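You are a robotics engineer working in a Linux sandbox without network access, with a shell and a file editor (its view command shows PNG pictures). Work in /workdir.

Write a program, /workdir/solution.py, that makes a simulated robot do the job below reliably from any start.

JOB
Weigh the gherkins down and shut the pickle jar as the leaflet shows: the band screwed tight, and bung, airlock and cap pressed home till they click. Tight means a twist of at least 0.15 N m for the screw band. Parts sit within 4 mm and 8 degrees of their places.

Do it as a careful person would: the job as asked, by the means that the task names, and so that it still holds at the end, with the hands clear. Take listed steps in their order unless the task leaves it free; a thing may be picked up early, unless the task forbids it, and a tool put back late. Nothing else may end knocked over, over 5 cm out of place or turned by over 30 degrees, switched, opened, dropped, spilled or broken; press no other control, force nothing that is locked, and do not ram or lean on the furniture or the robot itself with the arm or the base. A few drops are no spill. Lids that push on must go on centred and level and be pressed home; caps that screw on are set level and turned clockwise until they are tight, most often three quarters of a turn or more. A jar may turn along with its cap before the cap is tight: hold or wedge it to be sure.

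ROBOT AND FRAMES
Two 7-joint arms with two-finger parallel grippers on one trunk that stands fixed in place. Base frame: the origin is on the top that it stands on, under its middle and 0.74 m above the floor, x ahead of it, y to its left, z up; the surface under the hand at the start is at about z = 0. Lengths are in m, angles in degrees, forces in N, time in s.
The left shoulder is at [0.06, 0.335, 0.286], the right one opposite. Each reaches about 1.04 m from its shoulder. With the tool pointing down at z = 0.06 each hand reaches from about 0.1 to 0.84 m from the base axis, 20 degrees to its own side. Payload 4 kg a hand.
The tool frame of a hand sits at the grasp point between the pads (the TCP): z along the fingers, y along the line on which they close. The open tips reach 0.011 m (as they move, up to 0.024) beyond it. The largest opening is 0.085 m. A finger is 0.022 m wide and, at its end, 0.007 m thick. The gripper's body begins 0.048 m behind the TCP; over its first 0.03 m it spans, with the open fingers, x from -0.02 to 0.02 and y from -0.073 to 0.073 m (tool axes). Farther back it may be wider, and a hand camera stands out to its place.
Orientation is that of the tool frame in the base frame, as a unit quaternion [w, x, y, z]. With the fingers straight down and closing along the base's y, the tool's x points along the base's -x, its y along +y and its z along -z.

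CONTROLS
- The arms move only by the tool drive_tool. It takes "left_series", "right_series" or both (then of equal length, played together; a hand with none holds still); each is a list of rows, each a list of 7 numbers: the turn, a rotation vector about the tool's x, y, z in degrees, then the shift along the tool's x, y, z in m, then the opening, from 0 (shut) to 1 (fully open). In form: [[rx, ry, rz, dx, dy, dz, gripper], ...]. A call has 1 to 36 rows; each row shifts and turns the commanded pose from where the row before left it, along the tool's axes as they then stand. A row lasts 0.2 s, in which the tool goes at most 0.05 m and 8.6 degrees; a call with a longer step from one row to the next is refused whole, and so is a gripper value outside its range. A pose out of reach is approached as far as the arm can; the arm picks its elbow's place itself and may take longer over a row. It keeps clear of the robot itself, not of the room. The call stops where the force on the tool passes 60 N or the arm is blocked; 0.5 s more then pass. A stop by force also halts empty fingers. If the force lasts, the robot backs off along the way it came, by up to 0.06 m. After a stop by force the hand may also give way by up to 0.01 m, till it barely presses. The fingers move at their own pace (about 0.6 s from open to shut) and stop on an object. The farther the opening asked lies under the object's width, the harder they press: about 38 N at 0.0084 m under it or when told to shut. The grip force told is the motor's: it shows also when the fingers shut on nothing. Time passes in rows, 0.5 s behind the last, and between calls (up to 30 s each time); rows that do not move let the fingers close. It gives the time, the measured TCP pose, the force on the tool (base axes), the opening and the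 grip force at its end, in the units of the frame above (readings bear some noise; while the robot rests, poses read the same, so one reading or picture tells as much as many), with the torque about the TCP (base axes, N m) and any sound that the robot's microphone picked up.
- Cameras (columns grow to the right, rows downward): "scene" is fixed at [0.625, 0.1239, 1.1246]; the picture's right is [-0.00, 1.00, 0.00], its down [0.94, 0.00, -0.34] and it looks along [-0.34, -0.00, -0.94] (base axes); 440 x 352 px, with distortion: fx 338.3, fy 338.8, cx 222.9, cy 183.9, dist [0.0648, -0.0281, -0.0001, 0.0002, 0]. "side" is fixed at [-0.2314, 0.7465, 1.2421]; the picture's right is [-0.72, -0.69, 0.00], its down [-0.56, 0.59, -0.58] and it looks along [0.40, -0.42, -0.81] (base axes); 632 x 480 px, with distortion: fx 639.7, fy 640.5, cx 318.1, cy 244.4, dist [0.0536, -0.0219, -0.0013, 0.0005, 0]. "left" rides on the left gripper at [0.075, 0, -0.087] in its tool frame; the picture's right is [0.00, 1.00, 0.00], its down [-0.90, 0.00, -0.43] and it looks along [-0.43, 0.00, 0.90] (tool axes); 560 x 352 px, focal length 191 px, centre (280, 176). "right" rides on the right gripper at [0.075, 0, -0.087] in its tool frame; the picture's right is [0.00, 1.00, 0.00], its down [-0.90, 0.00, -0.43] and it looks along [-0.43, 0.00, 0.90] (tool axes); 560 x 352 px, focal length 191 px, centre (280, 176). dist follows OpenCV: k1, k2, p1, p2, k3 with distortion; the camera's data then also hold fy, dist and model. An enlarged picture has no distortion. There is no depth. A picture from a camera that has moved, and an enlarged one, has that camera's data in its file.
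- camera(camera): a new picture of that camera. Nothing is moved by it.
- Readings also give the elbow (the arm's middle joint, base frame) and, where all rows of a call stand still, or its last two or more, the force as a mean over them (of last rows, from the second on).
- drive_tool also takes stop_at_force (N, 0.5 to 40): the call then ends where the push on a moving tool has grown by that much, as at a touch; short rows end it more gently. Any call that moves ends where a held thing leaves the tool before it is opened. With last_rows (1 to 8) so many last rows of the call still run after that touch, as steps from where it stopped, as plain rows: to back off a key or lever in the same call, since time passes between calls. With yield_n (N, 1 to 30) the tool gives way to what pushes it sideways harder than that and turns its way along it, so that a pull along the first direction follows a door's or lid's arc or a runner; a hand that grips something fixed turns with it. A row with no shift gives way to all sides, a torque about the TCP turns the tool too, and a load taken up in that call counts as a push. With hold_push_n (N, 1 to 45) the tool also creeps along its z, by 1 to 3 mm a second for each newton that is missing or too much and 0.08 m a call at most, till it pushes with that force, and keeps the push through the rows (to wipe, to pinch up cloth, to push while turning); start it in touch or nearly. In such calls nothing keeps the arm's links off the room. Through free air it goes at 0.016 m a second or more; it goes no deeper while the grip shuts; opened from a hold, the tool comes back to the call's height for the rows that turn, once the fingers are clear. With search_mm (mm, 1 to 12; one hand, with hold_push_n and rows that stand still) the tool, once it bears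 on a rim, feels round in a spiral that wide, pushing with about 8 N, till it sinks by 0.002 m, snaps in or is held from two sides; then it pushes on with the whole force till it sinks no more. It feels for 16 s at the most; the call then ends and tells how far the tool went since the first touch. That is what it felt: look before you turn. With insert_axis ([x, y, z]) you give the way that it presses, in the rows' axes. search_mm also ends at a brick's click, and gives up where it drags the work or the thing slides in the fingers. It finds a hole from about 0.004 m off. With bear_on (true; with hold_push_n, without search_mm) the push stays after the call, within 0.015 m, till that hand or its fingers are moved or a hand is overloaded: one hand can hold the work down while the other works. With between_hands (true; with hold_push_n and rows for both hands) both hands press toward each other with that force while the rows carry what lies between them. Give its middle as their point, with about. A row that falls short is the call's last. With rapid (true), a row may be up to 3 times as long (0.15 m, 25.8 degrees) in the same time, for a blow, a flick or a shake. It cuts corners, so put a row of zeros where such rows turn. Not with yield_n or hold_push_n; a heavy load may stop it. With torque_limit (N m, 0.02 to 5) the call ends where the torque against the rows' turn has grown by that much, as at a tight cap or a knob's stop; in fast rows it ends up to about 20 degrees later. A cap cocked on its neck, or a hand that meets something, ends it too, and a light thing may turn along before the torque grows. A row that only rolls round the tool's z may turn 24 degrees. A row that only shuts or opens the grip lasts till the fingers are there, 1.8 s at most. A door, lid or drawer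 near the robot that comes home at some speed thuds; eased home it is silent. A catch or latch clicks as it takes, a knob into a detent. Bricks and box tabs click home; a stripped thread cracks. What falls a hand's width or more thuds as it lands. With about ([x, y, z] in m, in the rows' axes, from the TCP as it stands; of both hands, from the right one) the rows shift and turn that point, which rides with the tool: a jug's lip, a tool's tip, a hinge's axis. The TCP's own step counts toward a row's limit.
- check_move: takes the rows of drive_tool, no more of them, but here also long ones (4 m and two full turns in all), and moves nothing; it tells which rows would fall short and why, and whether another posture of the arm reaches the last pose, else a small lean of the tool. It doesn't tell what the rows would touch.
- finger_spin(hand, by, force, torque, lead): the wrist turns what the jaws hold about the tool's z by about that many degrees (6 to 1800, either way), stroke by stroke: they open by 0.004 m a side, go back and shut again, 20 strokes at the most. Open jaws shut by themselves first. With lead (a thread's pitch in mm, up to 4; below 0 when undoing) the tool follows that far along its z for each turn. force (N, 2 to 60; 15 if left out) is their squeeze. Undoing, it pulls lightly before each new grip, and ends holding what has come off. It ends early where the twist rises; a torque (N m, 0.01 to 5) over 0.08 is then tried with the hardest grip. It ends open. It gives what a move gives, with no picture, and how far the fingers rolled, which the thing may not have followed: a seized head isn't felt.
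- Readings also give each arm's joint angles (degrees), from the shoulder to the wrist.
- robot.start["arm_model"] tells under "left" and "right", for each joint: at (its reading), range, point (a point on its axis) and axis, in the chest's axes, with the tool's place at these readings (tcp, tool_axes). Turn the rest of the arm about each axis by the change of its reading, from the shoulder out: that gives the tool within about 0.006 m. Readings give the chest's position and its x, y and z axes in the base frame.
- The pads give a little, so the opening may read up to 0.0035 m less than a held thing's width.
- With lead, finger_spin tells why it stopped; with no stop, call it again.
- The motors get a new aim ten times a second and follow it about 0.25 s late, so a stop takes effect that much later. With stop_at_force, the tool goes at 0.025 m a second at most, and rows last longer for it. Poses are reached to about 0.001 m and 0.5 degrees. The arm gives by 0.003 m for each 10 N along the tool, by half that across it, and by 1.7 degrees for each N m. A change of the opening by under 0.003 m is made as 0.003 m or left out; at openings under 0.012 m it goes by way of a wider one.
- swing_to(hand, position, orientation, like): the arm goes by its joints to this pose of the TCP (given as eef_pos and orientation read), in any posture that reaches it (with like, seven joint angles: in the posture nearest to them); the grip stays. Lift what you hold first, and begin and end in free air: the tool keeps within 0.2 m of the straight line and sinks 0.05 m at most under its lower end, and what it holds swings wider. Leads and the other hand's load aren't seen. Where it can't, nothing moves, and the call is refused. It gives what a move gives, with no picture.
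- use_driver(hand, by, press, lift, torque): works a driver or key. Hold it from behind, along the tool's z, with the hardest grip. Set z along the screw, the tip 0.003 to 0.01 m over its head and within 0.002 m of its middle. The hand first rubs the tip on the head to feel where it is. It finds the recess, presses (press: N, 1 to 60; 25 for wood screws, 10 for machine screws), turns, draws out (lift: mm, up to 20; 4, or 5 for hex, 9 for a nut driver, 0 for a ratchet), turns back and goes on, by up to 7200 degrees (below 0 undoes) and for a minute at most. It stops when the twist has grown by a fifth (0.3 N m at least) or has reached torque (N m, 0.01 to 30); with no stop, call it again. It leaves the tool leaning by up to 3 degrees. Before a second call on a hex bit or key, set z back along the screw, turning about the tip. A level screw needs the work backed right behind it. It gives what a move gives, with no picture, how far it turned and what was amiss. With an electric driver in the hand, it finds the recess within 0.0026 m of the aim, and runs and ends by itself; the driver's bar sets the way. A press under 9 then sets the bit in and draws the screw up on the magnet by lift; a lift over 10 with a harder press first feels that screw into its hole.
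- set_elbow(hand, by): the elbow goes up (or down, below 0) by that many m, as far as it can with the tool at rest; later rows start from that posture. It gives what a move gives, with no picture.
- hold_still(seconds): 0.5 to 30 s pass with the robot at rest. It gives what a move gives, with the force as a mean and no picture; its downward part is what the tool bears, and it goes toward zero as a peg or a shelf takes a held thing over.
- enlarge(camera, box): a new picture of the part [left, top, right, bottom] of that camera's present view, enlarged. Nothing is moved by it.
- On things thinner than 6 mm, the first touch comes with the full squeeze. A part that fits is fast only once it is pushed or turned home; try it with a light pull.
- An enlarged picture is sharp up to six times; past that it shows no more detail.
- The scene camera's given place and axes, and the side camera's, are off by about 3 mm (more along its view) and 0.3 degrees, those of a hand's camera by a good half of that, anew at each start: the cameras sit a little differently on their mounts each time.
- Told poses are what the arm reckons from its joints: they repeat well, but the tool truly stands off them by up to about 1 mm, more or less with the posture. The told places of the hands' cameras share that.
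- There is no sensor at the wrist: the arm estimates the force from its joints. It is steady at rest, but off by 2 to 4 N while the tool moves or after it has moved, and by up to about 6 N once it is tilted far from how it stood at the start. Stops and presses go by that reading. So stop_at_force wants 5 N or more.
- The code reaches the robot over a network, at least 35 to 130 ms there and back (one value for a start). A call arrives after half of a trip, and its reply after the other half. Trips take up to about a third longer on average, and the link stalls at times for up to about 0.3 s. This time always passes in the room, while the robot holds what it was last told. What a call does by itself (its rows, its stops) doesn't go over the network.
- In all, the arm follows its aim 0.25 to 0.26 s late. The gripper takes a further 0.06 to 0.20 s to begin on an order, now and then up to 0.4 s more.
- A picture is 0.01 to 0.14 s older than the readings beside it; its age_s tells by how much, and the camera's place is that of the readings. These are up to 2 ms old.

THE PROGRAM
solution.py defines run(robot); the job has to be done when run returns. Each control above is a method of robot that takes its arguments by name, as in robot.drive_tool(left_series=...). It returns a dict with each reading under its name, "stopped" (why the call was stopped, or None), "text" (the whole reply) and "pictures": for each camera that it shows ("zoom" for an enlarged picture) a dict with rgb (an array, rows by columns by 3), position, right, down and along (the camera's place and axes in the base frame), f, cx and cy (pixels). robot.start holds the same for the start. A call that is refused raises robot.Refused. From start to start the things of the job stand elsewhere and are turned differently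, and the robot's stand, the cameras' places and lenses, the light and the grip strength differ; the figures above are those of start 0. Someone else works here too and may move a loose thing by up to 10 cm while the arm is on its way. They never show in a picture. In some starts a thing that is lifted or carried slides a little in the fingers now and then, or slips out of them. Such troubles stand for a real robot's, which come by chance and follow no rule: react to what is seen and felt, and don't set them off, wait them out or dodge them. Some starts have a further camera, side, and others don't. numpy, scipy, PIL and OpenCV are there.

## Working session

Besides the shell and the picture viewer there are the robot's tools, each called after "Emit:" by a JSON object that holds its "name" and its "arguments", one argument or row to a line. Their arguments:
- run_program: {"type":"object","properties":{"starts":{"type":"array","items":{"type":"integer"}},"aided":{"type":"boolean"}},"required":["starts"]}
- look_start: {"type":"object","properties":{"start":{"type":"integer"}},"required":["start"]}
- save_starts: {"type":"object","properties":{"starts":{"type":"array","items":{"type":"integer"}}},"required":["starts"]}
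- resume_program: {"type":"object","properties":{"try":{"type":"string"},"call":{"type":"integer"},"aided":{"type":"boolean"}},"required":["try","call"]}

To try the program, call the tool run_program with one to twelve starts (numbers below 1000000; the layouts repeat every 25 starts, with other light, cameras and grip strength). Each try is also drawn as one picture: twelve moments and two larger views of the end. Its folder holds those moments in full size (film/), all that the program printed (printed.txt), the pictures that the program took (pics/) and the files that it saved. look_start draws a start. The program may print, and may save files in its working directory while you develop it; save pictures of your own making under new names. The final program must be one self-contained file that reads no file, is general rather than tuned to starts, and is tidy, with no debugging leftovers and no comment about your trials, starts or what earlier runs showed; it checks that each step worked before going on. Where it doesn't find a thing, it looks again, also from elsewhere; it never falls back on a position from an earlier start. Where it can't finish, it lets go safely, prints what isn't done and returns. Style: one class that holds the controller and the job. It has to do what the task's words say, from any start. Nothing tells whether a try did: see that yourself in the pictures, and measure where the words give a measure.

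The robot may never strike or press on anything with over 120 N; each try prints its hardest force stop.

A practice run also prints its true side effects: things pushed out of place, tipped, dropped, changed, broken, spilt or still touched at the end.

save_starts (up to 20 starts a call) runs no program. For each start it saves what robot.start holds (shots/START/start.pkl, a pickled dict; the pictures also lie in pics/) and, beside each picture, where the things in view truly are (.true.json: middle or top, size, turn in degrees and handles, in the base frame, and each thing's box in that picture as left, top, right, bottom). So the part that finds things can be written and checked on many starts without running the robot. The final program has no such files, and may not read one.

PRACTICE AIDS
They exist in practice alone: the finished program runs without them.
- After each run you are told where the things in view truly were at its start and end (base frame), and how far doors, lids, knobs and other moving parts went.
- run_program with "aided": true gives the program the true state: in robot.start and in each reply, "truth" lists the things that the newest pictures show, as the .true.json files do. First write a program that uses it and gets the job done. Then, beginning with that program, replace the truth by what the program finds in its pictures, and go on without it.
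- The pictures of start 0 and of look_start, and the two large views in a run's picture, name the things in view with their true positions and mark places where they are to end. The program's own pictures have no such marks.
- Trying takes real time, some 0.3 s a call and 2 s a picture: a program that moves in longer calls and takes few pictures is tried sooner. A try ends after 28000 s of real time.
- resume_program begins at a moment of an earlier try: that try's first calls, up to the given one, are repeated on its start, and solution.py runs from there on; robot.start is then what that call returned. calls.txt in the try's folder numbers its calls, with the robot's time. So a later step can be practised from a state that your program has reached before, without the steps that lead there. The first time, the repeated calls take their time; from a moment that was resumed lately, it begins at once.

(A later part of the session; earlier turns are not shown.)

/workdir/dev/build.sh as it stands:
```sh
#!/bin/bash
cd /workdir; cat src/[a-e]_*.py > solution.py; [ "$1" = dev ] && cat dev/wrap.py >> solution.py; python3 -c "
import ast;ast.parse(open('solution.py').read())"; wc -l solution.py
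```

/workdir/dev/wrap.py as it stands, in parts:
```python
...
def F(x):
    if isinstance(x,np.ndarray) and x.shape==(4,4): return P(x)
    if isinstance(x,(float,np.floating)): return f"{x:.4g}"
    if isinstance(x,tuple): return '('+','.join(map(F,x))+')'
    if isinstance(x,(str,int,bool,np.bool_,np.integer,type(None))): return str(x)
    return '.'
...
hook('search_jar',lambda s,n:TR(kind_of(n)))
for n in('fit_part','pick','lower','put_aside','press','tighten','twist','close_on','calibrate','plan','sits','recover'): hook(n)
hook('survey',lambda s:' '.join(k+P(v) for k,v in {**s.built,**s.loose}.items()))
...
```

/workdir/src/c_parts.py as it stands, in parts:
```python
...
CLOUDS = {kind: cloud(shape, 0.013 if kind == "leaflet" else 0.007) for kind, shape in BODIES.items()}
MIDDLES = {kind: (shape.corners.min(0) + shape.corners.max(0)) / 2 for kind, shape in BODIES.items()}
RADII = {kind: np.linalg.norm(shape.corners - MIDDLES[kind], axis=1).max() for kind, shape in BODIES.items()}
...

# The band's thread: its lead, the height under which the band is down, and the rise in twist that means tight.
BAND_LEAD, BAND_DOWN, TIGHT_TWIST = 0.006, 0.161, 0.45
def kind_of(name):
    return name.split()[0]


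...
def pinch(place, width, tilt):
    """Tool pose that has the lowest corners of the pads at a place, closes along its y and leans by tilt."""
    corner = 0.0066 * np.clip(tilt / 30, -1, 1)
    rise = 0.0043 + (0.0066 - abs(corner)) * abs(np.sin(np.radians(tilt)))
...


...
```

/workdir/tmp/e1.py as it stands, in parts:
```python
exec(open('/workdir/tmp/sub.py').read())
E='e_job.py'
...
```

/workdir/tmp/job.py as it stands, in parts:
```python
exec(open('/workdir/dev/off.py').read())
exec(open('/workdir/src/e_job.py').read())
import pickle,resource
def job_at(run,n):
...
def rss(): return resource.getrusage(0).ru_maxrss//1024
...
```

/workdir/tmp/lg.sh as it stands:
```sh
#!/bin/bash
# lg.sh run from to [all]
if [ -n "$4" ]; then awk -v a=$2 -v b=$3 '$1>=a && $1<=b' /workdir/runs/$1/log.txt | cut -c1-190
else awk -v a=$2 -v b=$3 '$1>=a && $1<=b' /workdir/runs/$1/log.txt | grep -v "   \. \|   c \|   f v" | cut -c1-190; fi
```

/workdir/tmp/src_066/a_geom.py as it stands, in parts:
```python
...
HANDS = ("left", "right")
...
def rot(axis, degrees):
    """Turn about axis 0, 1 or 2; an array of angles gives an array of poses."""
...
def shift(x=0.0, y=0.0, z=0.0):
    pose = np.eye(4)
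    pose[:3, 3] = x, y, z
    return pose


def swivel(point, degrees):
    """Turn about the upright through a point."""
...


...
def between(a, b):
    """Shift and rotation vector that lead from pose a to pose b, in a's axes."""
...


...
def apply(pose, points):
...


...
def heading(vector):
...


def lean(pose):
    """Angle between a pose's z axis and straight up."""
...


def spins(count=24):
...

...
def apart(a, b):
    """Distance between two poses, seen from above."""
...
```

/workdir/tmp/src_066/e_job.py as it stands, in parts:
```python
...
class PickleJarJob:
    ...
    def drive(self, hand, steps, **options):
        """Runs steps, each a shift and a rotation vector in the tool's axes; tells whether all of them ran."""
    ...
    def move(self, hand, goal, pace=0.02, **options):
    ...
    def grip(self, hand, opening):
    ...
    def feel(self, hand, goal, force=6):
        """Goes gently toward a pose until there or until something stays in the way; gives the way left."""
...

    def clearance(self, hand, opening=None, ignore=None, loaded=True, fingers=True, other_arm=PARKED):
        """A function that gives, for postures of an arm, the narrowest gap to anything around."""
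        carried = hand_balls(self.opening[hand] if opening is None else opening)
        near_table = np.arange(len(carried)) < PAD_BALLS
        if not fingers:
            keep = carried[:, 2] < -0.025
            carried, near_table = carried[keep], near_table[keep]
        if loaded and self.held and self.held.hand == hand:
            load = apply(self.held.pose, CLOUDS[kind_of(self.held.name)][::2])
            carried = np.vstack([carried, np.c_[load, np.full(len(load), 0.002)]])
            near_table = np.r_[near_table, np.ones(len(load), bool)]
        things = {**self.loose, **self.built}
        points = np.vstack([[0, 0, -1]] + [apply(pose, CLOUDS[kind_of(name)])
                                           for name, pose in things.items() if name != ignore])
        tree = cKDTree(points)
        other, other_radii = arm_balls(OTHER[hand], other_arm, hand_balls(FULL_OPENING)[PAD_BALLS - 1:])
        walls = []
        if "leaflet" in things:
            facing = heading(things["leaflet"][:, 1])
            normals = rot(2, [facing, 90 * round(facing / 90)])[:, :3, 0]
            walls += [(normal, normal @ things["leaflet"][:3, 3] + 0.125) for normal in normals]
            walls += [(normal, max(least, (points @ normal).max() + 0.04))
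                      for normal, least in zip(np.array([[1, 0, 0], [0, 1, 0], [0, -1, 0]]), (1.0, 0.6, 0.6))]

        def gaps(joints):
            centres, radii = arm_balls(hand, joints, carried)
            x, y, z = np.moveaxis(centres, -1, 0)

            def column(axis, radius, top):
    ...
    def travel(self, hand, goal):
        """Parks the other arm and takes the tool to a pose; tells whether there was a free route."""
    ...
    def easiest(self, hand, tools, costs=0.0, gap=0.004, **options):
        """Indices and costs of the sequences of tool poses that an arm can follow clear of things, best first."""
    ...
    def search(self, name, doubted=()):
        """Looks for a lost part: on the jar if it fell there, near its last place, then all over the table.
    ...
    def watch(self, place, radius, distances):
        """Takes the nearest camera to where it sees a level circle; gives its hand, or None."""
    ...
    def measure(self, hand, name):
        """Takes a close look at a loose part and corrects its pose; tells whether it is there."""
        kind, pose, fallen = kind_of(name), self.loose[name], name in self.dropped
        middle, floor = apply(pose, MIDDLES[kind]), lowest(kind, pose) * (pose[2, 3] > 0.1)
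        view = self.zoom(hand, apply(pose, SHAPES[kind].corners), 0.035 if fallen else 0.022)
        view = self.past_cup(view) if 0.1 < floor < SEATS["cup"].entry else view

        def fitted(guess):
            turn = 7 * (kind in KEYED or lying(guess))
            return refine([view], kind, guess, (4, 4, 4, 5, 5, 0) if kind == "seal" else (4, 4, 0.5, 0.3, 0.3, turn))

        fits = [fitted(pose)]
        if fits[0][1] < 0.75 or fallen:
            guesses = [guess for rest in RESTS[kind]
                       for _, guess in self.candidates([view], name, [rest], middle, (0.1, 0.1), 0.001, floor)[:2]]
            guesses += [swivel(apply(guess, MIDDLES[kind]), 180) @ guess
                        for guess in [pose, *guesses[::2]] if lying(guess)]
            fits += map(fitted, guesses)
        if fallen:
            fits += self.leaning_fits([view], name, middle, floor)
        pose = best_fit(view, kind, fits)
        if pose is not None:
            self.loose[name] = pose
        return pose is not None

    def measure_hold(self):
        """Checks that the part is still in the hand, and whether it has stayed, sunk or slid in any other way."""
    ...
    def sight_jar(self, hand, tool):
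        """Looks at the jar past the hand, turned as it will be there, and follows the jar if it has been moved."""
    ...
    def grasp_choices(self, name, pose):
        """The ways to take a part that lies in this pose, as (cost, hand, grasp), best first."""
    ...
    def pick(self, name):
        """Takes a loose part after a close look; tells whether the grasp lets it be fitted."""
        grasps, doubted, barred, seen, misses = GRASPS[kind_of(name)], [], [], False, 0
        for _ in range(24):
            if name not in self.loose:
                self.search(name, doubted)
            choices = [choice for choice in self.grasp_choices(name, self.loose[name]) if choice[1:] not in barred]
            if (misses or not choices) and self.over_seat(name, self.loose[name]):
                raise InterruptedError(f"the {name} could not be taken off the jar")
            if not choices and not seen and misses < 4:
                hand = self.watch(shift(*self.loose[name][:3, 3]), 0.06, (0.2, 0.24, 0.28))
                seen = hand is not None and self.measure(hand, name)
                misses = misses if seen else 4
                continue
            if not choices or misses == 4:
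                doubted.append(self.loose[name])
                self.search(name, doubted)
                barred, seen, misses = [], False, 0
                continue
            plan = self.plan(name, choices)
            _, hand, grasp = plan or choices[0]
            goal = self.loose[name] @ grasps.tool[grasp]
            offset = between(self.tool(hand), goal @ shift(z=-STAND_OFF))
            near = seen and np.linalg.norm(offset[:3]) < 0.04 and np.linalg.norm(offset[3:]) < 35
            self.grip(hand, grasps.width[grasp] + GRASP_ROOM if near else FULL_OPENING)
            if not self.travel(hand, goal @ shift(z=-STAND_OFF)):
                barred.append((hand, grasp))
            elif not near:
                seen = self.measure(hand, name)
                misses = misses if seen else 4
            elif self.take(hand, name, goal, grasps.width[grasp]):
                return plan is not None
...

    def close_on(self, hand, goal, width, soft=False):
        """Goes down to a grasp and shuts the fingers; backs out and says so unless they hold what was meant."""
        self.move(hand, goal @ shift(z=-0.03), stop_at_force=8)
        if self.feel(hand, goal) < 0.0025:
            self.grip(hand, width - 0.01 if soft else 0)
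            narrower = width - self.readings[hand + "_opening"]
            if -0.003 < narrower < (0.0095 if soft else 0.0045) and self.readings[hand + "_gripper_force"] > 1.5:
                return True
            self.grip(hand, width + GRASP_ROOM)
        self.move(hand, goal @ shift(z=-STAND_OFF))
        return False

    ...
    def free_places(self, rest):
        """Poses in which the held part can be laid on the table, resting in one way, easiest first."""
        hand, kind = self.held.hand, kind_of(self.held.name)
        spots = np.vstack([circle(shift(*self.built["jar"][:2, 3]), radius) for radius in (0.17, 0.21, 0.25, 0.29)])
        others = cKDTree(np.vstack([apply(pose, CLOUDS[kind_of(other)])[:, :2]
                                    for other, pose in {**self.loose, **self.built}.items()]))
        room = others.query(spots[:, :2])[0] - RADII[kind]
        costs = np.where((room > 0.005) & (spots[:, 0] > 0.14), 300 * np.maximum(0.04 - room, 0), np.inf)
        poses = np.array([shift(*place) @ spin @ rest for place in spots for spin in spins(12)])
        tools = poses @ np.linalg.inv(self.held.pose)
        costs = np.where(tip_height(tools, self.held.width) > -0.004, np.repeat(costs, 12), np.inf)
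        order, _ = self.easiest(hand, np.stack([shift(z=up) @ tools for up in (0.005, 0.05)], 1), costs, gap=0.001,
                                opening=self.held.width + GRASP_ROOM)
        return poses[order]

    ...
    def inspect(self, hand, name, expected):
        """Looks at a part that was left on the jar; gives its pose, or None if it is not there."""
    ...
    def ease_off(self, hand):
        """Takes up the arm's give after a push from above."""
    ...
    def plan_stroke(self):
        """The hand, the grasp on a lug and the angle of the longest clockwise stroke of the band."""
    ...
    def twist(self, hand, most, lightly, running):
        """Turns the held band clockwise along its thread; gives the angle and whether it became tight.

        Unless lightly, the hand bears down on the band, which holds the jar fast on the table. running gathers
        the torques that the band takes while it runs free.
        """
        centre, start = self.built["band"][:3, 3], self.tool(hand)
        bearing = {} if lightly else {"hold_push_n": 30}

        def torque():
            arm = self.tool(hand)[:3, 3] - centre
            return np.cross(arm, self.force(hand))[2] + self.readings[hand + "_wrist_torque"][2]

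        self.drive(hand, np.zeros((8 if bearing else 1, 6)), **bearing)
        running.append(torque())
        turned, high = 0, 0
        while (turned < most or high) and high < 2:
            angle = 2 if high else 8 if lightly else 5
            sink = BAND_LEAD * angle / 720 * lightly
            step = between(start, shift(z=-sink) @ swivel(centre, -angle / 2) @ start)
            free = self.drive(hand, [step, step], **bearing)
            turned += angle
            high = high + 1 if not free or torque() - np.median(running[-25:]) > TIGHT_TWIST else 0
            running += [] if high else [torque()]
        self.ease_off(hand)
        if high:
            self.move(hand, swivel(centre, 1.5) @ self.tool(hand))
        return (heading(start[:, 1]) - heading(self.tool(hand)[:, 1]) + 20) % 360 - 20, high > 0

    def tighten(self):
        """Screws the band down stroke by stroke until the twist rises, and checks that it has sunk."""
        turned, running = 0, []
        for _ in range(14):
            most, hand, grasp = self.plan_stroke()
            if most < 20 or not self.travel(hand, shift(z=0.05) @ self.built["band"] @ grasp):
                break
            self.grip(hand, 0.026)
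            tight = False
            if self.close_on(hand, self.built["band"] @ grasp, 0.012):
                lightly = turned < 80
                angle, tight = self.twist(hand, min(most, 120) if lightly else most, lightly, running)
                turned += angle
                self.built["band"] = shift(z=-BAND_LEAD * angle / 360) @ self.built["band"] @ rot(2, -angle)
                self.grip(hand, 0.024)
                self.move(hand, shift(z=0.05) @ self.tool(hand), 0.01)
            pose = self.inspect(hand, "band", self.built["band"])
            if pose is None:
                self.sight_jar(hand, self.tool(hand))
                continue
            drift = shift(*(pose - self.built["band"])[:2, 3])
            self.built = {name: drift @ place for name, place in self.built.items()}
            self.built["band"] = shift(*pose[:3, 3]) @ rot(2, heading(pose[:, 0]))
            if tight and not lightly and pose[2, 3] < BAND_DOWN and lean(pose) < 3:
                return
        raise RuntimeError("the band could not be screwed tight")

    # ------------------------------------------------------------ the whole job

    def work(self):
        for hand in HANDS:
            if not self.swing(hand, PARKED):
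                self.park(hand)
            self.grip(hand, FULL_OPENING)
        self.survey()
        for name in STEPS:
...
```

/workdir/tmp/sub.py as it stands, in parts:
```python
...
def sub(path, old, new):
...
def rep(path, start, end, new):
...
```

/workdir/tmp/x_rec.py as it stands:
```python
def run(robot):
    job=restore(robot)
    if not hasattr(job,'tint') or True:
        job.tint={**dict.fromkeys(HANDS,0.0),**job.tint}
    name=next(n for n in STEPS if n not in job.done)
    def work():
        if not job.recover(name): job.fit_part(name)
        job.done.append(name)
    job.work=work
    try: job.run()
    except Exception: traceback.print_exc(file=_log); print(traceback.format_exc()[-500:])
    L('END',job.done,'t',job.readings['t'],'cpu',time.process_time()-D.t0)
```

```bash
cd /workdir; ls runs | sed 's/_.*//' | uniq -c | tr '\n' ' '; cat > tmp/tw.py <<'EOF'
import re,sys,glob,numpy as np
def strokes(run):
    L=open(run+'/log.txt').read().split('\n'); out=[]; centre=None; cur=None; jy=[]; 
    for l in L:
        m=re.search(r'= inspect \w+ band -> \(([-\d.]+),([-\d.]+),([-\d.]+)',l)
        if m: centre=np.array([float(m[1]),float(m[2])])/1e3
        m=re.search(r'= sight -> True \(([-\d.]+),([-\d.]+),.*T\(([-\d]+),([-\d]+),88 f0 y([-\d]+)',l)
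        if m:
            jy.append((int(l.split()[0]),int(m[3]),int(m[4]),int(m[5])))
            if out: centre=np.array([float(m[1]),float(m[2])])/1e3
        if '{ twist' in l: cur=dict(light='True' in l,rows=[],n=int(l.split()[0])); continue
        if '= twist' in l and cur: cur['tight']='True' in l; out.append(cur); cur=None
        m=re.search(r'\. drive (\w) \(([-\d.]+),([-\d.]+),([-\d.]+) y([-\d]+) t([\d.]+)\) F \[(.*?)\].*Mz([-\d.]+)',l)
        if m and cur is not None:
            p=np.array([float(m[2]),float(m[3])])/1e3; F=np.array(list(map(float,m[7].split()))); a=p-centre
            cur['rows'].append((a[0]*F[1]-a[1]*F[0],float(m[8]),F[2],int(m[5]),float(m[4]),np.linalg.norm(a),float(m[6]),a@F[:2]/np.linalg.norm(a)))
    return out,jy
if __name__=='__main__':
  for run in sorted(sum([glob.glob('/workdir/runs/'+g+'_start*') for g in sys.argv[1:]],[])):
    S,jy=strokes(run)
    if not S or not jy: continue
    before=[j for j in jy if j[0]<S[0]['n']][-1]; after=[j for j in jy if j[0]>S[-1]['n']]
    if not after: continue
    after=after[0]
    run_=[]; 
    for s in S:
        t=[r[0]+r[1] for r in s['rows']]
        if s['tight']: break
        run_+=t[:-1]
    seq=np.array(run_+t[:-2]); k=len(t)-2
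    med=np.median(seq[-27:-2])
    free=np.array([seq[i]-np.median(seq[max(0,i-25):i]) for i in range(20,len(seq)-8)])
    print(run[-11:].lstrip('/s'),'turn %3d move %2.0f'%(after[3]-before[3],np.hypot(after[1]-before[1],after[2]-before[2])),'maxfree %.2f'%free.max(),'n%d'%k,' '.join('%5.2f'%x for x in seq[-9:]-med))
EOF
python tmp/tw.py 056 064 066
```

```text
      1 002       1 003       1 004       1 005       1 006       1 007       1 008       1 009       1 010       1 011       1 012       1 013       1 014       1 015       1 016       1 017       1 018       2 019       8 020       2 021       1 022       1 023       1 024       1 025       1 026       1 027       1 028       1 029       2 030       6 031       1 032       1 033       1 034       1 035       8 036       1 037       1 038       1 039       1 040       1 041      10 042      12 043      12 044       1 045       1 046       1 047       1 048      12 049       1 050       1 051       1 052       1 053       1 054       1 055      12 056       1 057       1 058       1 059      10 064       1 065      12 066 056_start62 turn  -3 move  2 maxfree 0.18 n6 -0.00  0.02 -0.10  0.00 -0.02  0.06  0.15  0.68  0.83
056_start64 turn  -6 move  6 maxfree 0.29 n7  0.14  0.07  0.19  0.07  0.01  0.15  0.02  0.59  0.80
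056_start65 turn  -6 move  4 maxfree 0.11 n19 -0.03 -0.05 -0.01  0.09  0.11 -0.03  0.17  0.80  0.95
056_start66 turn  -7 move  9 maxfree 0.29 n9  0.00  0.07 -0.10  0.07  0.00  0.13  0.28  0.68  0.69
056_start67 turn   0 move  0 maxfree 0.24 n18 -0.13 -0.06 -0.08 -0.05  0.11 -0.01  0.18  0.73  0.96
056_start68 turn  -8 move  7 maxfree 0.28 n9  0.02  0.03  0.09 -0.06  0.03  0.28  0.41  0.87  0.89
056_start69 turn  -4 move  0 maxfree 0.35 n7  0.12  0.02 -0.06 -0.03  0.05  0.11  0.40  1.06  0.82
056_start75 turn  -1 move  0 maxfree 0.16 n8  0.05  0.04 -0.06  0.00 -0.00 -0.21  0.25  0.84  1.30
056_start77 turn  -2 move  3 maxfree 0.16 n8  0.12  0.15  0.03 -0.12  0.00  0.07  0.18  0.68  0.57
056_start82 turn  -9 move  9 maxfree 0.17 n10 -0.02 -0.11  0.01 -0.07 -0.04 -0.12  0.13  1.04  1.09
056_start84 turn  -4 move  3 maxfree 0.16 n6 -0.03  0.01  0.12  0.09  0.15  0.07  0.32  1.07  1.09
064_start1 turn  -2 move  1 maxfree 0.16 n18 -0.11  0.04 -0.06  0.00 -0.13  0.02  0.35  1.01  1.24
064_start11 turn -17 move 17 maxfree 0.19 n11 -0.04  0.14 -0.00 -0.16 -0.02  0.02  0.22  0.60  0.70
064_start13 turn  -4 move  1 maxfree 0.22 n7 -0.11  0.01 -0.15  0.05 -0.07  0.06  0.05  0.91  1.07
064_start14 turn  -9 move  8 maxfree 0.26 n9  0.09  0.02 -0.02 -0.01  0.09  0.17  0.30  0.69  0.93
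064_start15 turn  -5 move  5 maxfree 0.21 n6 -0.09 -0.19 -0.35  0.15  0.03  0.17  0.41  0.52  0.58
064_start17 turn  -1 move  1 maxfree 0.22 n18 -0.11 -0.04 -0.01  0.02 -0.08 -0.02  0.32  0.69  1.12
064_start6 turn  -7 move  7 maxfree 0.31 n9  0.21 -0.04 -0.04  0.06 -0.08  0.12  0.38  0.51  0.90
066_start76 turn   0 move  1 maxfree 0.27 n18 -0.09  0.04  0.00  0.21  0.00 -0.03  0.14  0.82  1.19
066_start78 turn  -1 move  1 maxfree 0.18 n6 -0.05 -0.06 -0.00  0.00  0.12  0.20  0.18  0.92  0.91
066_start80 turn -30 move 24 maxfree 0.25 n11 -0.02 -0.08 -0.07 -0.18 -0.13  0.15  0.41  0.47  0.63
066_start81 turn  -9 move  9 maxfree 0.19 n9 -0.10  0.11  0.22  0.21  0.19  0.24  0.43  0.75  0.74
066_start83 turn   0 move  1 maxfree 0.11 n18  0.03 -0.07  0.04  0.06  0.10  0.05  0.07  0.64  0.88
066_start85 turn -10 move  7 maxfree 0.16 n10 -0.19  0.00  0.08 -0.06 -0.01 -0.09  0.17  0.67  0.90
066_start86 turn -10 move  9 maxfree 0.25 n19 -0.10 -0.03  0.02  0.06  0.08  0.12  0.36  0.60  0.64
066_start87 turn -13 move  8 maxfree 0.24 n9  0.06  0.00 -0.07  0.08  0.17  0.54  0.41  0.88  1.14
066_start88 turn  -6 move  2 maxfree 0.27 n7 -0.02  0.05 -0.11 -0.11  0.01  0.03  0.33  0.82  0.98
066_start89 turn  -6 move  5 maxfree 0.35 n7  0.11  0.08 -0.19 -0.22 -0.19  0.10  0.40  0.64  0.68
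066_start90 turn  -7 move  8 maxfree 0.17 n7 -0.05 -0.13  0.10  0.00  0.05  0.19  0.38  0.63  0.77
```

```bash
cd /workdir; cat > tmp/tw2.py <<'EOF'
import re,sys,glob,numpy as np
for run in sorted(sum([glob.glob('/workdir/runs/'+g+'_start*') for g in sys.argv[1:]],[])):
    L=open(run+'/log.txt').read().split('\n'); cur=None; allp=[]
    for l in L:
        if '{ twist' in l and 'False' in l: cur=[]
        m=re.search(r'\. drive (\w) \(([-\d.]+),([-\d.]+),([-\d.]+) y([-\d]+)',l)
        if m and cur is not None: cur.append((float(m[2]),float(m[3])))
        if '= twist' in l and cur:
            tight='True' in l; p=np.array(cur[:-2 if tight else -1]); d=np.linalg.norm(np.diff(p,axis=0),axis=1); cur=None
            if tight:
                print(run[-11:].lstrip('/s'),'free min %.1f med %.1f'%(min(allp+list(d[:-4])),np.median(allp)),' '.join('%4.1f'%x for x in d[-8:])); break
            allp+=list(d)
EOF
python tmp/tw2.py 056 064 066
```

```text
056_start62 free min 4.8 med 5.3  5.4  5.2  4.9  3.0  1.0
056_start64 free min 5.0 med 5.5  5.7  5.2  5.1  3.2  2.5  1.1
056_start65 free min 4.6 med 5.2  5.1  5.6  5.3  5.1  5.6  4.3  4.0  2.8
056_start66 free min 5.0 med 5.4  5.9  5.2  5.2  5.3  5.2  2.7  3.3  2.1
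056_start67 free min 4.8 med 5.4  5.3  5.9  5.6  5.1  6.1  5.3  4.7  1.4
056_start68 free min 4.8 med 5.3  5.3  5.2  4.9  5.6  4.5  3.2  2.4  1.3
056_start69 free min 4.9 med 5.4  4.9  5.4  5.2  4.5  2.4  0.3
056_start75 free min 4.9 med 5.4  4.9  5.7  5.6  5.2  5.1  3.8  1.1
056_start77 free min 4.6 med 5.4  4.9  5.7  5.6  5.0  5.4  3.3  1.1
056_start82 free min 4.3 med 5.3  5.8  5.6  5.7  5.1  5.5  5.2  3.8  2.2
056_start84 free min 4.8 med 5.5  5.4  5.2  4.7  3.7  2.4
064_start1 free min 4.9 med 5.4  5.2  5.8  5.6  5.6  5.5  4.9  3.8  2.5
064_start11 free min 3.9 med 5.3  5.7  5.0  6.0  5.0  5.5  3.2  2.3  1.4
064_start13 free min 4.5 med 5.4  5.4  5.1  5.5  5.0  3.0  0.4
064_start14 free min 4.7 med 5.5  5.1  5.5  5.4  5.4  5.0  2.6  2.6  1.6
064_start15 free min 4.9 med 5.6  5.5  5.7  4.4  3.3  0.9
064_start17 free min 4.7 med 5.3  5.9  5.5  5.3  5.5  5.5  5.6  3.9  1.2
064_start4 free min 5.0 med 5.5  5.4  5.4  5.2  1.7  0.9  2.2  1.2
064_start6 free min 4.9 med 5.5  5.7  4.9  5.1  5.7  4.7  2.3  3.0  1.2
066_start76 free min 4.9 med 5.4  5.7  5.9  5.5  5.6  5.3  5.6  4.5  0.9
066_start78 free min 4.7 med 5.3  5.4  5.4  4.9  3.4  1.5
066_start79 free min 4.1 med 5.3  5.5  5.4  5.6  5.5  4.6  2.4  2.4  1.2
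066_start80 free min 4.8 med 5.4  5.3  5.4  5.6  5.7  3.1  2.3  3.6  2.2
066_start81 free min 4.9 med 5.5  5.1  5.6  5.3  5.3  4.4  1.8  2.3  1.8
066_start83 free min 4.7 med 5.3  5.6  5.6  5.7  5.8  5.0  5.2  5.1  1.5
066_start85 free min 4.9 med 5.4  5.3  5.5  5.2  5.7  5.3  3.8  2.5  1.4
066_start86 free min 4.8 med 5.5  5.8  5.0  5.1  5.5  5.6  2.7  3.5  1.0
066_start87 free min 4.8 med 5.5  4.9  5.5  4.9  5.1  2.4  1.3  4.2  1.3
066_start88 free min 4.9 med 5.5  5.0  5.5  5.2  4.5  2.2  0.5
066_start89 free min 5.0 med 5.4  5.1  5.5  4.7  3.7  1.8  1.3
066_start90 free min 4.9 med 5.4  5.4  5.6  4.5  2.9  2.8  1.4
```

```bash
cd /workdir; tmp/lg.sh 066_start79 395 495 | cut -c1-170; cat tmp/ov.py | head -30; ls runs/066_start79/ | grep "^v4[0-1].*png\|^v4[78].*png"
```

```text
 395    = measure_hold -> None bung(358.2,314.5,30.3 y-0 t0.2)T(359,314,41 f30 y106 t0)
 395   = pick bung -> True 
 395   { lower bung
 397    SLIP swing_to the bung slipped out of the hand ['(416.6,235.6,236.2 y-89 t176.4)', '(227.9,-335.0,517.0 y-19 t160.0)']
 397   { recover bung
 397    { search bung
 402    = search bung -> None (430.0,106.0,0.0 y0 t0.0)T(428,98,11 f-11 y27 t63)
 402   = recover bung -> False 
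 402   { pick bung
 402    = plan bung -> (20.54,right,738) 
 408    = measure right bung -> True (425.9,89.2,5.8 y69 t61.1)T(428,98,11 f-11 y27 t63)
 408    { search bung .
 419     = search_jar bung -> None T(428,98,11 f-11 y27 t63)
 475    = search bung -> None (430.0,106.0,0.0 y0 t0.0)T(428,98,11 f-11 y27 t63)
 475    = plan bung -> (20.5,right,738) 
 480    = measure right bung -> True (426.0,89.2,5.8 y70 t61.1)T(428,98,11 f-11 y27 t63)
 480    { search bung .
 491     = search_jar bung -> None T(428,98,11 f-11 y27 t63)
# usage: ov.py run cols scale n1 n2 ... : overlays held + built models
exec(open('/workdir/dev/off.py').read())
import sys
run=sys.argv[1]; cols=int(sys.argv[2]); sc=float(sys.argv[3]); ims=[]
for n in sys.argv[4:]:
    raw=n.endswith('r'); n=n.rstrip('r')
    c=json.load(open(f'/workdir/runs/{run}/v{n}.json'))
    v=load(f'/workdir/runs/{run}/v{n}',np.array(c['cal']))
    m=[]
    if c['held']: m=[(SHAPES[kind_of(c['held'][0])],v.tool@np.array(c['held'][1]))]
    else: m=[(SHAPES[kind_of(k)],np.array(p)) for k,p in c['built'].items() if k in('lid','band','bung','cup','cap') or 'lid' not in c['built']]
    im=cv2.resize(v.rgb,None,fx=sc,fy=sc,interpolation=cv2.INTER_CUBIC) if raw else draw(v,m,sc)
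    cv2.putText(im,n,(4,16),0,0.6,(255,255,0),2); ims.append(im)
sheet(ims,cols)
v401.png
v402.png
v408.png
v415.png
v419.png
v47.png
v470.png
v471.png
v474.png
v475.png
v480.png
v487.png
```

```bash
cd /workdir; cat > tmp/ed.py <<'EOF'
exec(open('/workdir/tmp/sub.py').read())
sub('e_job.py','''    def clearance(self, hand,''','''    def obstacles(self, ignore=None):
        """Points all over the things, and one deep under the robot."""
        return np.vstack([[0, 0, -1]] + [apply(pose, CLOUDS[kind_of(name)])
                                         for name, pose in {**self.loose, **self.built}.items() if name != ignore])

    def clearance(self, hand,''')
sub('e_job.py','''        things = {**self.loose, **self.built}
        points = np.vstack([[0, 0, -1]] + [apply(pose, CLOUDS[kind_of(name)])
                                           for name, pose in things.items() if name != ignore])
''','''        points = self.obstacles(ignore)
''')
sub('e_job.py','''        if "leaflet" in things:
            facing = heading(things["leaflet"][:, 1])''','''        if "leaflet" in self.loose:
            facing = heading(self.loose["leaflet"][:, 1])''')
sub('e_job.py','normal @ things["leaflet"][:3, 3]','normal @ self.loose["leaflet"][:3, 3]')
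sub('e_job.py','''        others = cKDTree(np.vstack([apply(pose, CLOUDS[kind_of(other)])[:, :2]
                                    for other, pose in {**self.loose, **self.built}.items()]))
        room = others.query(spots[:, :2])[0] - RADII[kind]
''','''        room = cKDTree(self.obstacles()[:, :2]).query(spots[:, :2])[0] - RADII[kind]
''')
sub('e_job.py','''            if not choices and not seen and misses < 4:
                hand = self.watch(shift(*self.loose[name][:3, 3]), 0.06, (0.2, 0.24, 0.28))
                seen = hand is not None and self.measure(hand, name)
                misses = misses if seen else 4
                continue
            if not choices or misses == 4:
                doubted.append(self.loose[name])
                self.search(name, doubted)
                barred, seen, misses = [], False, 0
                continue
''','''            if not choices or misses == 4:
                if misses < 4 and self.make_room(name):
                    misses += 1
                else:
                    doubted.append(self.loose[name])
                    self.search(name, doubted)
                    misses = 0
                barred, seen = [], False
                continue
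''')
sub('e_job.py','''    def close_on(self, hand, goal, width, soft=False):
''','''    def make_room(self, name):
        """Looks closely at a part that seems hemmed in and, if it is, pushes it free; tells whether to try again."""
        hand = self.watch(shift(*self.loose[name][:3, 3]), 0.06, (0.2, 0.24, 0.28))
        if not hand or not self.measure(hand, name):
            return False
        pose = self.loose[name]
        return len(self.grasp_choices(name, pose)) > 0 or (pose[2, 3] < 0.1 and self.nudge(name))

    def nudges(self, name):
        """Strokes of the shut fingers that push a part along the table without meeting anything, with their costs."""
        pose, others = self.loose[name], cKDTree(self.obstacles(ignore=name))
        points = apply(pose, CLOUDS[kind_of(name)])
        middle = points.mean(0)
        for spin in spins():
            way = NUDGE * spin[:3, 0]
            rooms = [others.query(points + share * way)[0].min() for share in (0, 0.3, 0.6, 1)]
            if min(rooms[1:]) >= min(rooms[0], 0.005):
                cost = min(self.grasp_choices(name, shift(*way) @ pose), default=(100,))[0] - 500 * min(rooms[-1], 0.05)
                start = shift(*middle[:2], 0.003) @ spin @ shift(x=((points - middle) @ spin[:3, 0]).min() - 0.022)
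                for turn, tilt in product((90, 270), range(-50, 51, 10)):
                    tool = pinch(start @ rot(2, turn), 0, tilt)
                    stroke = [tool @ shift(z=-0.06), *(shift(*share * way) @ tool for share in (0, 0.4, 0.8, 1.25))]
                    yield stroke, cost + 0.2 * abs(tilt)

    def nudge(self, name):
        """Pushes a part to a more open place; tells whether there was a way."""
        strokes = list(self.nudges(name))
        if not strokes:
            return False
        tools, costs = map(np.array, zip(*strokes))
        choices = [(cost, hand, index) for hand in HANDS
                   for index, cost in zip(*self.easiest(hand, tools, costs, gap=0.001, opening=0, ignore=name))]
        for _, hand, index in sorted(choices)[:5]:
            above, start, *_, end = tools[index]
            self.grip(hand, 0)
            if self.travel(hand, above):
                if self.feel(hand, start) < 0.003:
                    self.feel(hand, end)
                pushed = (self.tool(hand) - start)[:2, 3]
                self.move(hand, shift(*-0.2 * pushed) @ self.tool(hand) @ shift(z=-0.06), 0.01)
                self.loose[name] = shift(*0.8 * pushed) @ self.loose[name]
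                self.dropped.add(name)
                return True
        return False

    def close_on(self, hand, goal, width, soft=False):
''')
rep('e_job.py','''        self.drive(hand, np.zeros((8 if bearing else 1, 6)), **bearing)''','''    # ------------------------------------------------------------ the whole job''','''        self.drive(hand, np.zeros((8 if bearing else 1, 6)), **bearing)
        running.append(torque())
        turned, rises = 0, []
        while (turned < most or rises) and (len(rises) < 2 or sum(rises) < 2 * TIGHT_TWIST):
            angle, before = 2 if rises else 8 if lightly else 5, self.tool(hand)
            sink = BAND_LEAD * angle / 720 * lightly
            step = between(start, shift(z=-sink) @ swivel(centre, -angle / 2) @ start)
            free = self.drive(hand, [step, step], **bearing)
            turned += angle
            rise = torque() - np.median(running[-25:]) if free else TIGHT_TWIST
            held_back = not rises and apart(before, self.tool(hand)) < 1.4 * np.linalg.norm(step[:3])
            rises = [*rises, rise] if held_back or rise >= TIGHT_TWIST * (0.55 if rises else 1) else []
            running += [] if rises else [torque()]
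        self.ease_off(hand)
        if rises:
            self.move(hand, swivel(centre, 1.5) @ self.tool(hand))
        return (heading(start[:, 1]) - heading(self.tool(hand)[:, 1]) + 20) % 360 - 20, len(rises) > 0

    def follow_band(self, pose):
        """Notes where the band is, and moves the jar along with it."""
        drift = shift(*(pose - self.built["band"])[:2, 3])
        self.built = {name: drift @ place for name, place in self.built.items()}
        self.built["band"] = shift(*pose[:3, 3]) @ rot(2, heading(pose[:, 0]))

    def stroke(self, lightly, running):
        """Takes a lug, turns the band and lets go; gives the hand, the angle and whether the band became tight."""
        most, hand, grasp = self.plan_stroke()
        if most < 20 or not self.travel(hand, shift(z=0.05) @ self.built["band"] @ grasp):
            raise RuntimeError("the band's lugs are out of reach")
        self.grip(hand, 0.026)
        if not self.close_on(hand, self.built["band"] @ grasp, 0.012):
            return hand, 0, False
        angle, tight = self.twist(hand, min(most, 120) if lightly else most, lightly, running)
        centre = (self.tool(hand) @ np.linalg.inv(grasp))[:2, 3]
        height = self.built["band"][2, 3] - BAND_LEAD * angle / 360
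        self.follow_band(shift(*centre, height) @ rot(2, heading(self.built["band"][:, 0]) - angle))
        self.grip(hand, 0.024)
        self.move(hand, shift(z=0.05) @ self.tool(hand), 0.01)
        return hand, angle, tight and not lightly

    def tighten(self):
        """Screws the band down stroke by stroke until the twist rises, and checks that it has sunk."""
        turned, running = 0, []
        for _ in range(14):
            hand, angle, tight = self.stroke(turned < 80, running)
            turned += angle
            pose = self.inspect(hand, "band", self.built["band"])
            if pose is None:
                self.sight_jar(hand, self.tool(hand))
                pose = self.inspect(hand, "band", self.built["band"])
            if pose is not None:
                self.follow_band(pose)
            if tight and self.built["band"][2, 3] < BAND_DOWN and lean(self.built["band"] if pose is None else pose) < 3:
                return
        raise RuntimeError("the band could not be screwed tight")

''')
sub('e_job.py','''            if pose is not None:
                self.follow_band(pose)
            if tight and self.built["band"][2, 3] < BAND_DOWN and lean(self.built["band"] if pose is None else pose) < 3:
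                return
''','''            pose = self.built["band"] if pose is None else pose
            self.follow_band(pose)
            if tight and pose[2, 3] < BAND_DOWN and lean(pose) < 3:
                return
''')
sub('e_job.py','''        the torques that the band takes while it runs free.
''','''        the torques that the band takes while it runs free. Once the torque rises or the hand is held back, short
        steps have to bear that out.
''')
sub('c_parts.py','''# The band's thread:''','''# How far a part is pushed when the fingers cannot get round it.
NUDGE = 0.06

# The band's thread:''')
EOF
python tmp/ed.py; awk 'length>120' src/*.py; cat tmp/sub.py; grep -n "ignore\b" src/e_job.py | head; sed -i "s/for n in('fit_part','pick',/for n in('nudge','make_room','fit_part','pick',/" dev/wrap.py
cat > tmp/t3.py <<'EOF'
exec(open('/workdir/tmp/job.py').read())
j,v,c=job_at('066_start79',480); name='bung'; j.loose[name]=shift(.426,.0892,.0058)@rot(2,69)@rot(1,61.1)
print(apply(j.loose[name],MIDDLES[name]),j.built['jar'][:3,3],len(j.grasp_choices(name,j.loose[name])))
t0=time.time(); S=list(j.nudges(name)); tools,costs=map(np.array,zip(*S)); print(len(S),time.time()-t0)
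ch=[(cost,hand,i) for hand in HANDS for i,cost in zip(*j.easiest(hand,tools,costs,gap=0.001,opening=0,ignore=name))]
print(len(ch),time.time()-t0,rss())
for cost,h,i in sorted(ch)[:6]: print('%.1f'%cost,h,(tools[i][[1,-1],:3,3]*1e3).round().tolist(),tools[i][1][:3,2].round(2))
EOF
python tmp/t3.py; sed -n '/def twist/,/def follow_band/p' src/e_job.py | head -20; ls runs/066_start79/state* runs/066_start80/state*
```

```text
import sys
def sub(path, old, new):
    p='/workdir/src/'+path; s=open(p).read()
    assert s.count(old)==1, (s.count(old), old[:60])
    open(p,'w').write(s.replace(old,new))
def rep(path, start, end, new):
    p='/workdir/src/'+path; s=open(p).read()
    assert s.count(start)==1, (s.count(start), start)
    i=s.index(start); j=s.index(end,i+1)
    open(p,'w').write(s[:i]+new+s[j:])
104:    def obstacles(self, ignore=None):
107:                                         for name, pose in {**self.loose, **self.built}.items() if name != ignore])
109:    def clearance(self, hand, opening=None, ignore=None, loaded=True, fingers=True, other_arm=PARKED):
120:        points = self.obstacles(ignore)
537:                able, costs = self.easiest(hand, tools, costs, gap=0.001, opening=width + GRASP_ROOM, ignore=name,
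599:        pose, others = self.loose[name], cKDTree(self.obstacles(ignore=name))
620:                   for index, cost in zip(*self.easiest(hand, tools, costs, gap=0.001, opening=0, ignore=name))]
[0.43 0.1  0.01] [0.5  0.06 0.  ] 0
154 0.31969451904296875
4 0.4006235599517822 104
20.8 right [[405.0, 73.0, 27.0], [442.0, 138.0, 27.0]] [ 0.56 -0.32 -0.77]
25.1 right [[402.0, 74.0, 25.0], [440.0, 139.0, 25.0]] [ 0.66 -0.38 -0.64]
47.4 right [[441.0, 135.0, 27.0], [403.0, 70.0, 27.0]] [ 0.56 -0.32 -0.77]
51.8 right [[438.0, 137.0, 25.0], [401.0, 72.0, 25.0]] [ 0.66 -0.38 -0.64]
    def twist(self, hand, most, lightly, running):
        """Turns the held band clockwise along its thread; gives the angle and whether it became tight.

        Unless lightly, the hand bears down on the band, which holds the jar fast on the table. running gathers
        the torques that the band takes while it runs free. Once the torque rises or the hand is held back, short
        steps have to bear that out.
        """
        centre, start = self.built["band"][:3, 3], self.tool(hand)
        bearing = {} if lightly else {"hold_push_n": 30}

        def torque():
            arm = self.tool(hand)[:3, 3] - centre
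            return np.cross(arm, self.force(hand))[2] + self.readings[hand + "_wrist_torque"][2]

        self.drive(hand, np.zeros((8 if bearing else 1, 6)), **bearing)
        running.append(torque())
        turned, rises = 0, []
        while (turned < most or rises) and (len(rises) < 2 or sum(rises) < 2 * TIGHT_TWIST):
            angle, before = 2 if rises else 8 if lightly else 5, self.tool(hand)
            sink = BAND_LEAD * angle / 720 * lightly
runs/066_start79/state111.pkl
runs/066_start79/state147.pkl
runs/066_start79/state181.pkl
runs/066_start79/state216.pkl
runs/066_start79/state272.pkl
runs/066_start79/state381.pkl
runs/066_start79/state397.pkl
runs/066_start79/state43.pkl
runs/066_start79/state76.pkl
runs/066_start80/state107.pkl
runs/066_start80/state149.pkl
runs/066_start80/state182.pkl
runs/066_start80/state220.pkl
runs/066_start80/state250.pkl
runs/066_start80/state285.pkl
runs/066_start80/state418.pkl
runs/066_start80/state43.pkl
runs/066_start80/state475.pkl
runs/066_start80/state517.pkl
runs/066_start80/state550.pkl
runs/066_start80/state76.pkl
runs/066_start80/state89.pkl
```

```bash
cd /workdir; dev/exp.sh runs/066_start79/state397.pkl tmp/x_rec.py; sed -n 396,398p runs/066_start79/calls.txt
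```

```text
396 639.1 s swing_to
397 642.1 s swing_to
398 643.5 s drive_tool
```

Emit:
{"name": "resume_program", "arguments": {
  "try": "066_start79",
  "call": 397,
  "aided": true
}}

```text
start 79: the program ran to its end; ended at 851 s after 106 calls; force stops 0; side effects: none; picture: runs/067_start79/film.png
truly, at the start (base frame, m): pressing grid middle [0.311, -0.166, 0.018], turned -132.0 degrees; marble weight middle [0.175, 0.267, 0.016], turned 136.0 degrees; marble weight middle [0.357, -0.035, 0.016], turned -24.0 degrees; rubber seal middle [0.684, -0.014, 0.014], turned 160.0 degrees; jar lid middle [0.66, 0.162, 0.013], turned 4.0 degrees; airlock float middle [0.281, -0.006, 0.022], turned 168.0 degrees; screw band middle [0.944, 0.049, 0.023], turned -66.0 degrees; rubber bung middle [0.36, 0.313, 0.011], turned 106.0 degrees; airlock cup middle [0.031, 0.109, 0.018], turned -155.0 degrees; airlock cap middle [0.172, 0.079, 0.012], turned 60.0 degrees; pickle jar middle [0.5, 0.04, 0.088], turned 0.0 degrees; airlock holder middle [0.33, 0.13, 0.01], turned 0.0 degrees; leaflet middle [0.612, 0.389, 0.133], turned 1.0 degrees; seal holder middle [0.67, -0.015, 0.006], turned 45.0 degrees
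truly, at the end (base frame, m): pressing grid middle [0.505, 0.054, 0.144], turned 153.0 degrees; marble weight middle [0.478, 0.061, 0.146], turned 166.0 degrees; marble weight middle [0.53, 0.049, 0.146], turned -14.0 degrees; rubber seal middle [0.504, 0.055, 0.174], turned -170.0 degrees; jar lid middle [0.504, 0.055, 0.18], turned -26.0 degrees; airlock float middle [0.281, -0.006, 0.022], turned 168.0 degrees; screw band middle [0.503, 0.055, 0.181], turned 21.0 degrees; rubber bung middle [0.504, 0.055, 0.191], turned -24.0 degrees; airlock cup middle [0.031, 0.109, 0.018], turned -155.0 degrees; airlock cap middle [0.172, 0.079, 0.012], turned 60.0 degrees
Not done: cup, float, cap
```

```bash
cd /workdir; tmp/lg.sh 067_start79 0 110 | cut -c1-150 | head -50
```

```text
   0  { recover bung
   0   { search bung
   5   = search bung -> None (430.0,106.0,0.0 y0 t0.0)T(428,98,11 f-11 y27 t63)
   5  = recover bung -> False 
   5  { fit_part bung
   5   { pick bung
   5    = plan bung -> (20.54,right,738) 
  11    = measure right bung -> True (425.7,89.3,5.8 y69 t61.1)T(428,98,11 f-11 y27 t63)
  18     = measure left bung -> True (424.9,88.9,5.7 y69 t61.3)T(428,98,11 f-11 y27 t63)
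  23      = feel right -> 0.0002802 
  25      = feel right -> 0.001695 
  26     = nudge bung -> True 
  26    = make_room bung -> True 
  26    = plan bung -> (14.38,left,11) 
  33    = measure left bung -> True (459.6,142.8,6.6 y109 t63.4)T(457,152,11 f-11 y63 t63)
  33    = plan bung -> (18.85,left,10) 
  37    = measure left bung -> True (459.6,142.8,6.6 y110 t63.4)T(457,152,11 f-11 y63 t63)
  37    = plan bung -> (18.81,left,10) 
  41     = feel left -> 0.0009441 
  42       >> drive_tool ['stopped in row 1 (left hand): the held thing left the tool; the commanded pose is now the measured one']
  43    = close_on left -> True 
  46    = measure_hold -> None bung(459.8,142.7,37.2 y109 t63.2)T(457,152,41 f20 y65 t63)
  46   = pick bung -> True 
  46   { lower bung
  51    = sight -> True (502.9,56.2,0.0 y-1 t0.0)T(503,55,88 f0 y-15 t0)
  54    = measure_hold -> None bung(502.7,56.0,218.1 y60 t0.1)T(504,56,228 f217 y37 t1)
  61    = feel left -> 0.005299 (503.1,55.6,181.3 y60 t0.1)
  61   = lower bung -> True 
  64   { press left bung 0
  70    = feel left -> 0.004264 
  78     = feel left -> 0.0006132 
  79    = close_on left -> True 
  86    = feel left -> 0.004307 
  94     = feel left -> 0.0007191 
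  95    = close_on left -> True 
  96      >> drive_tool ['heard: snap']
 102    = feel left -> 0.00482 
 105   = press left bung -> True 
 105  = fit_part bung -> None 
 106  END ['grid', 'weight 1', 'weight 2', 'seal', 'lid', 'band', 'bung'] t 851.1 cpu 16.140800151
```

```bash
cd /workdir; rm -rf tmp/src_068; cp -r src tmp/src_068; dev/build.sh dev
```

```text
1926 solution.py
```

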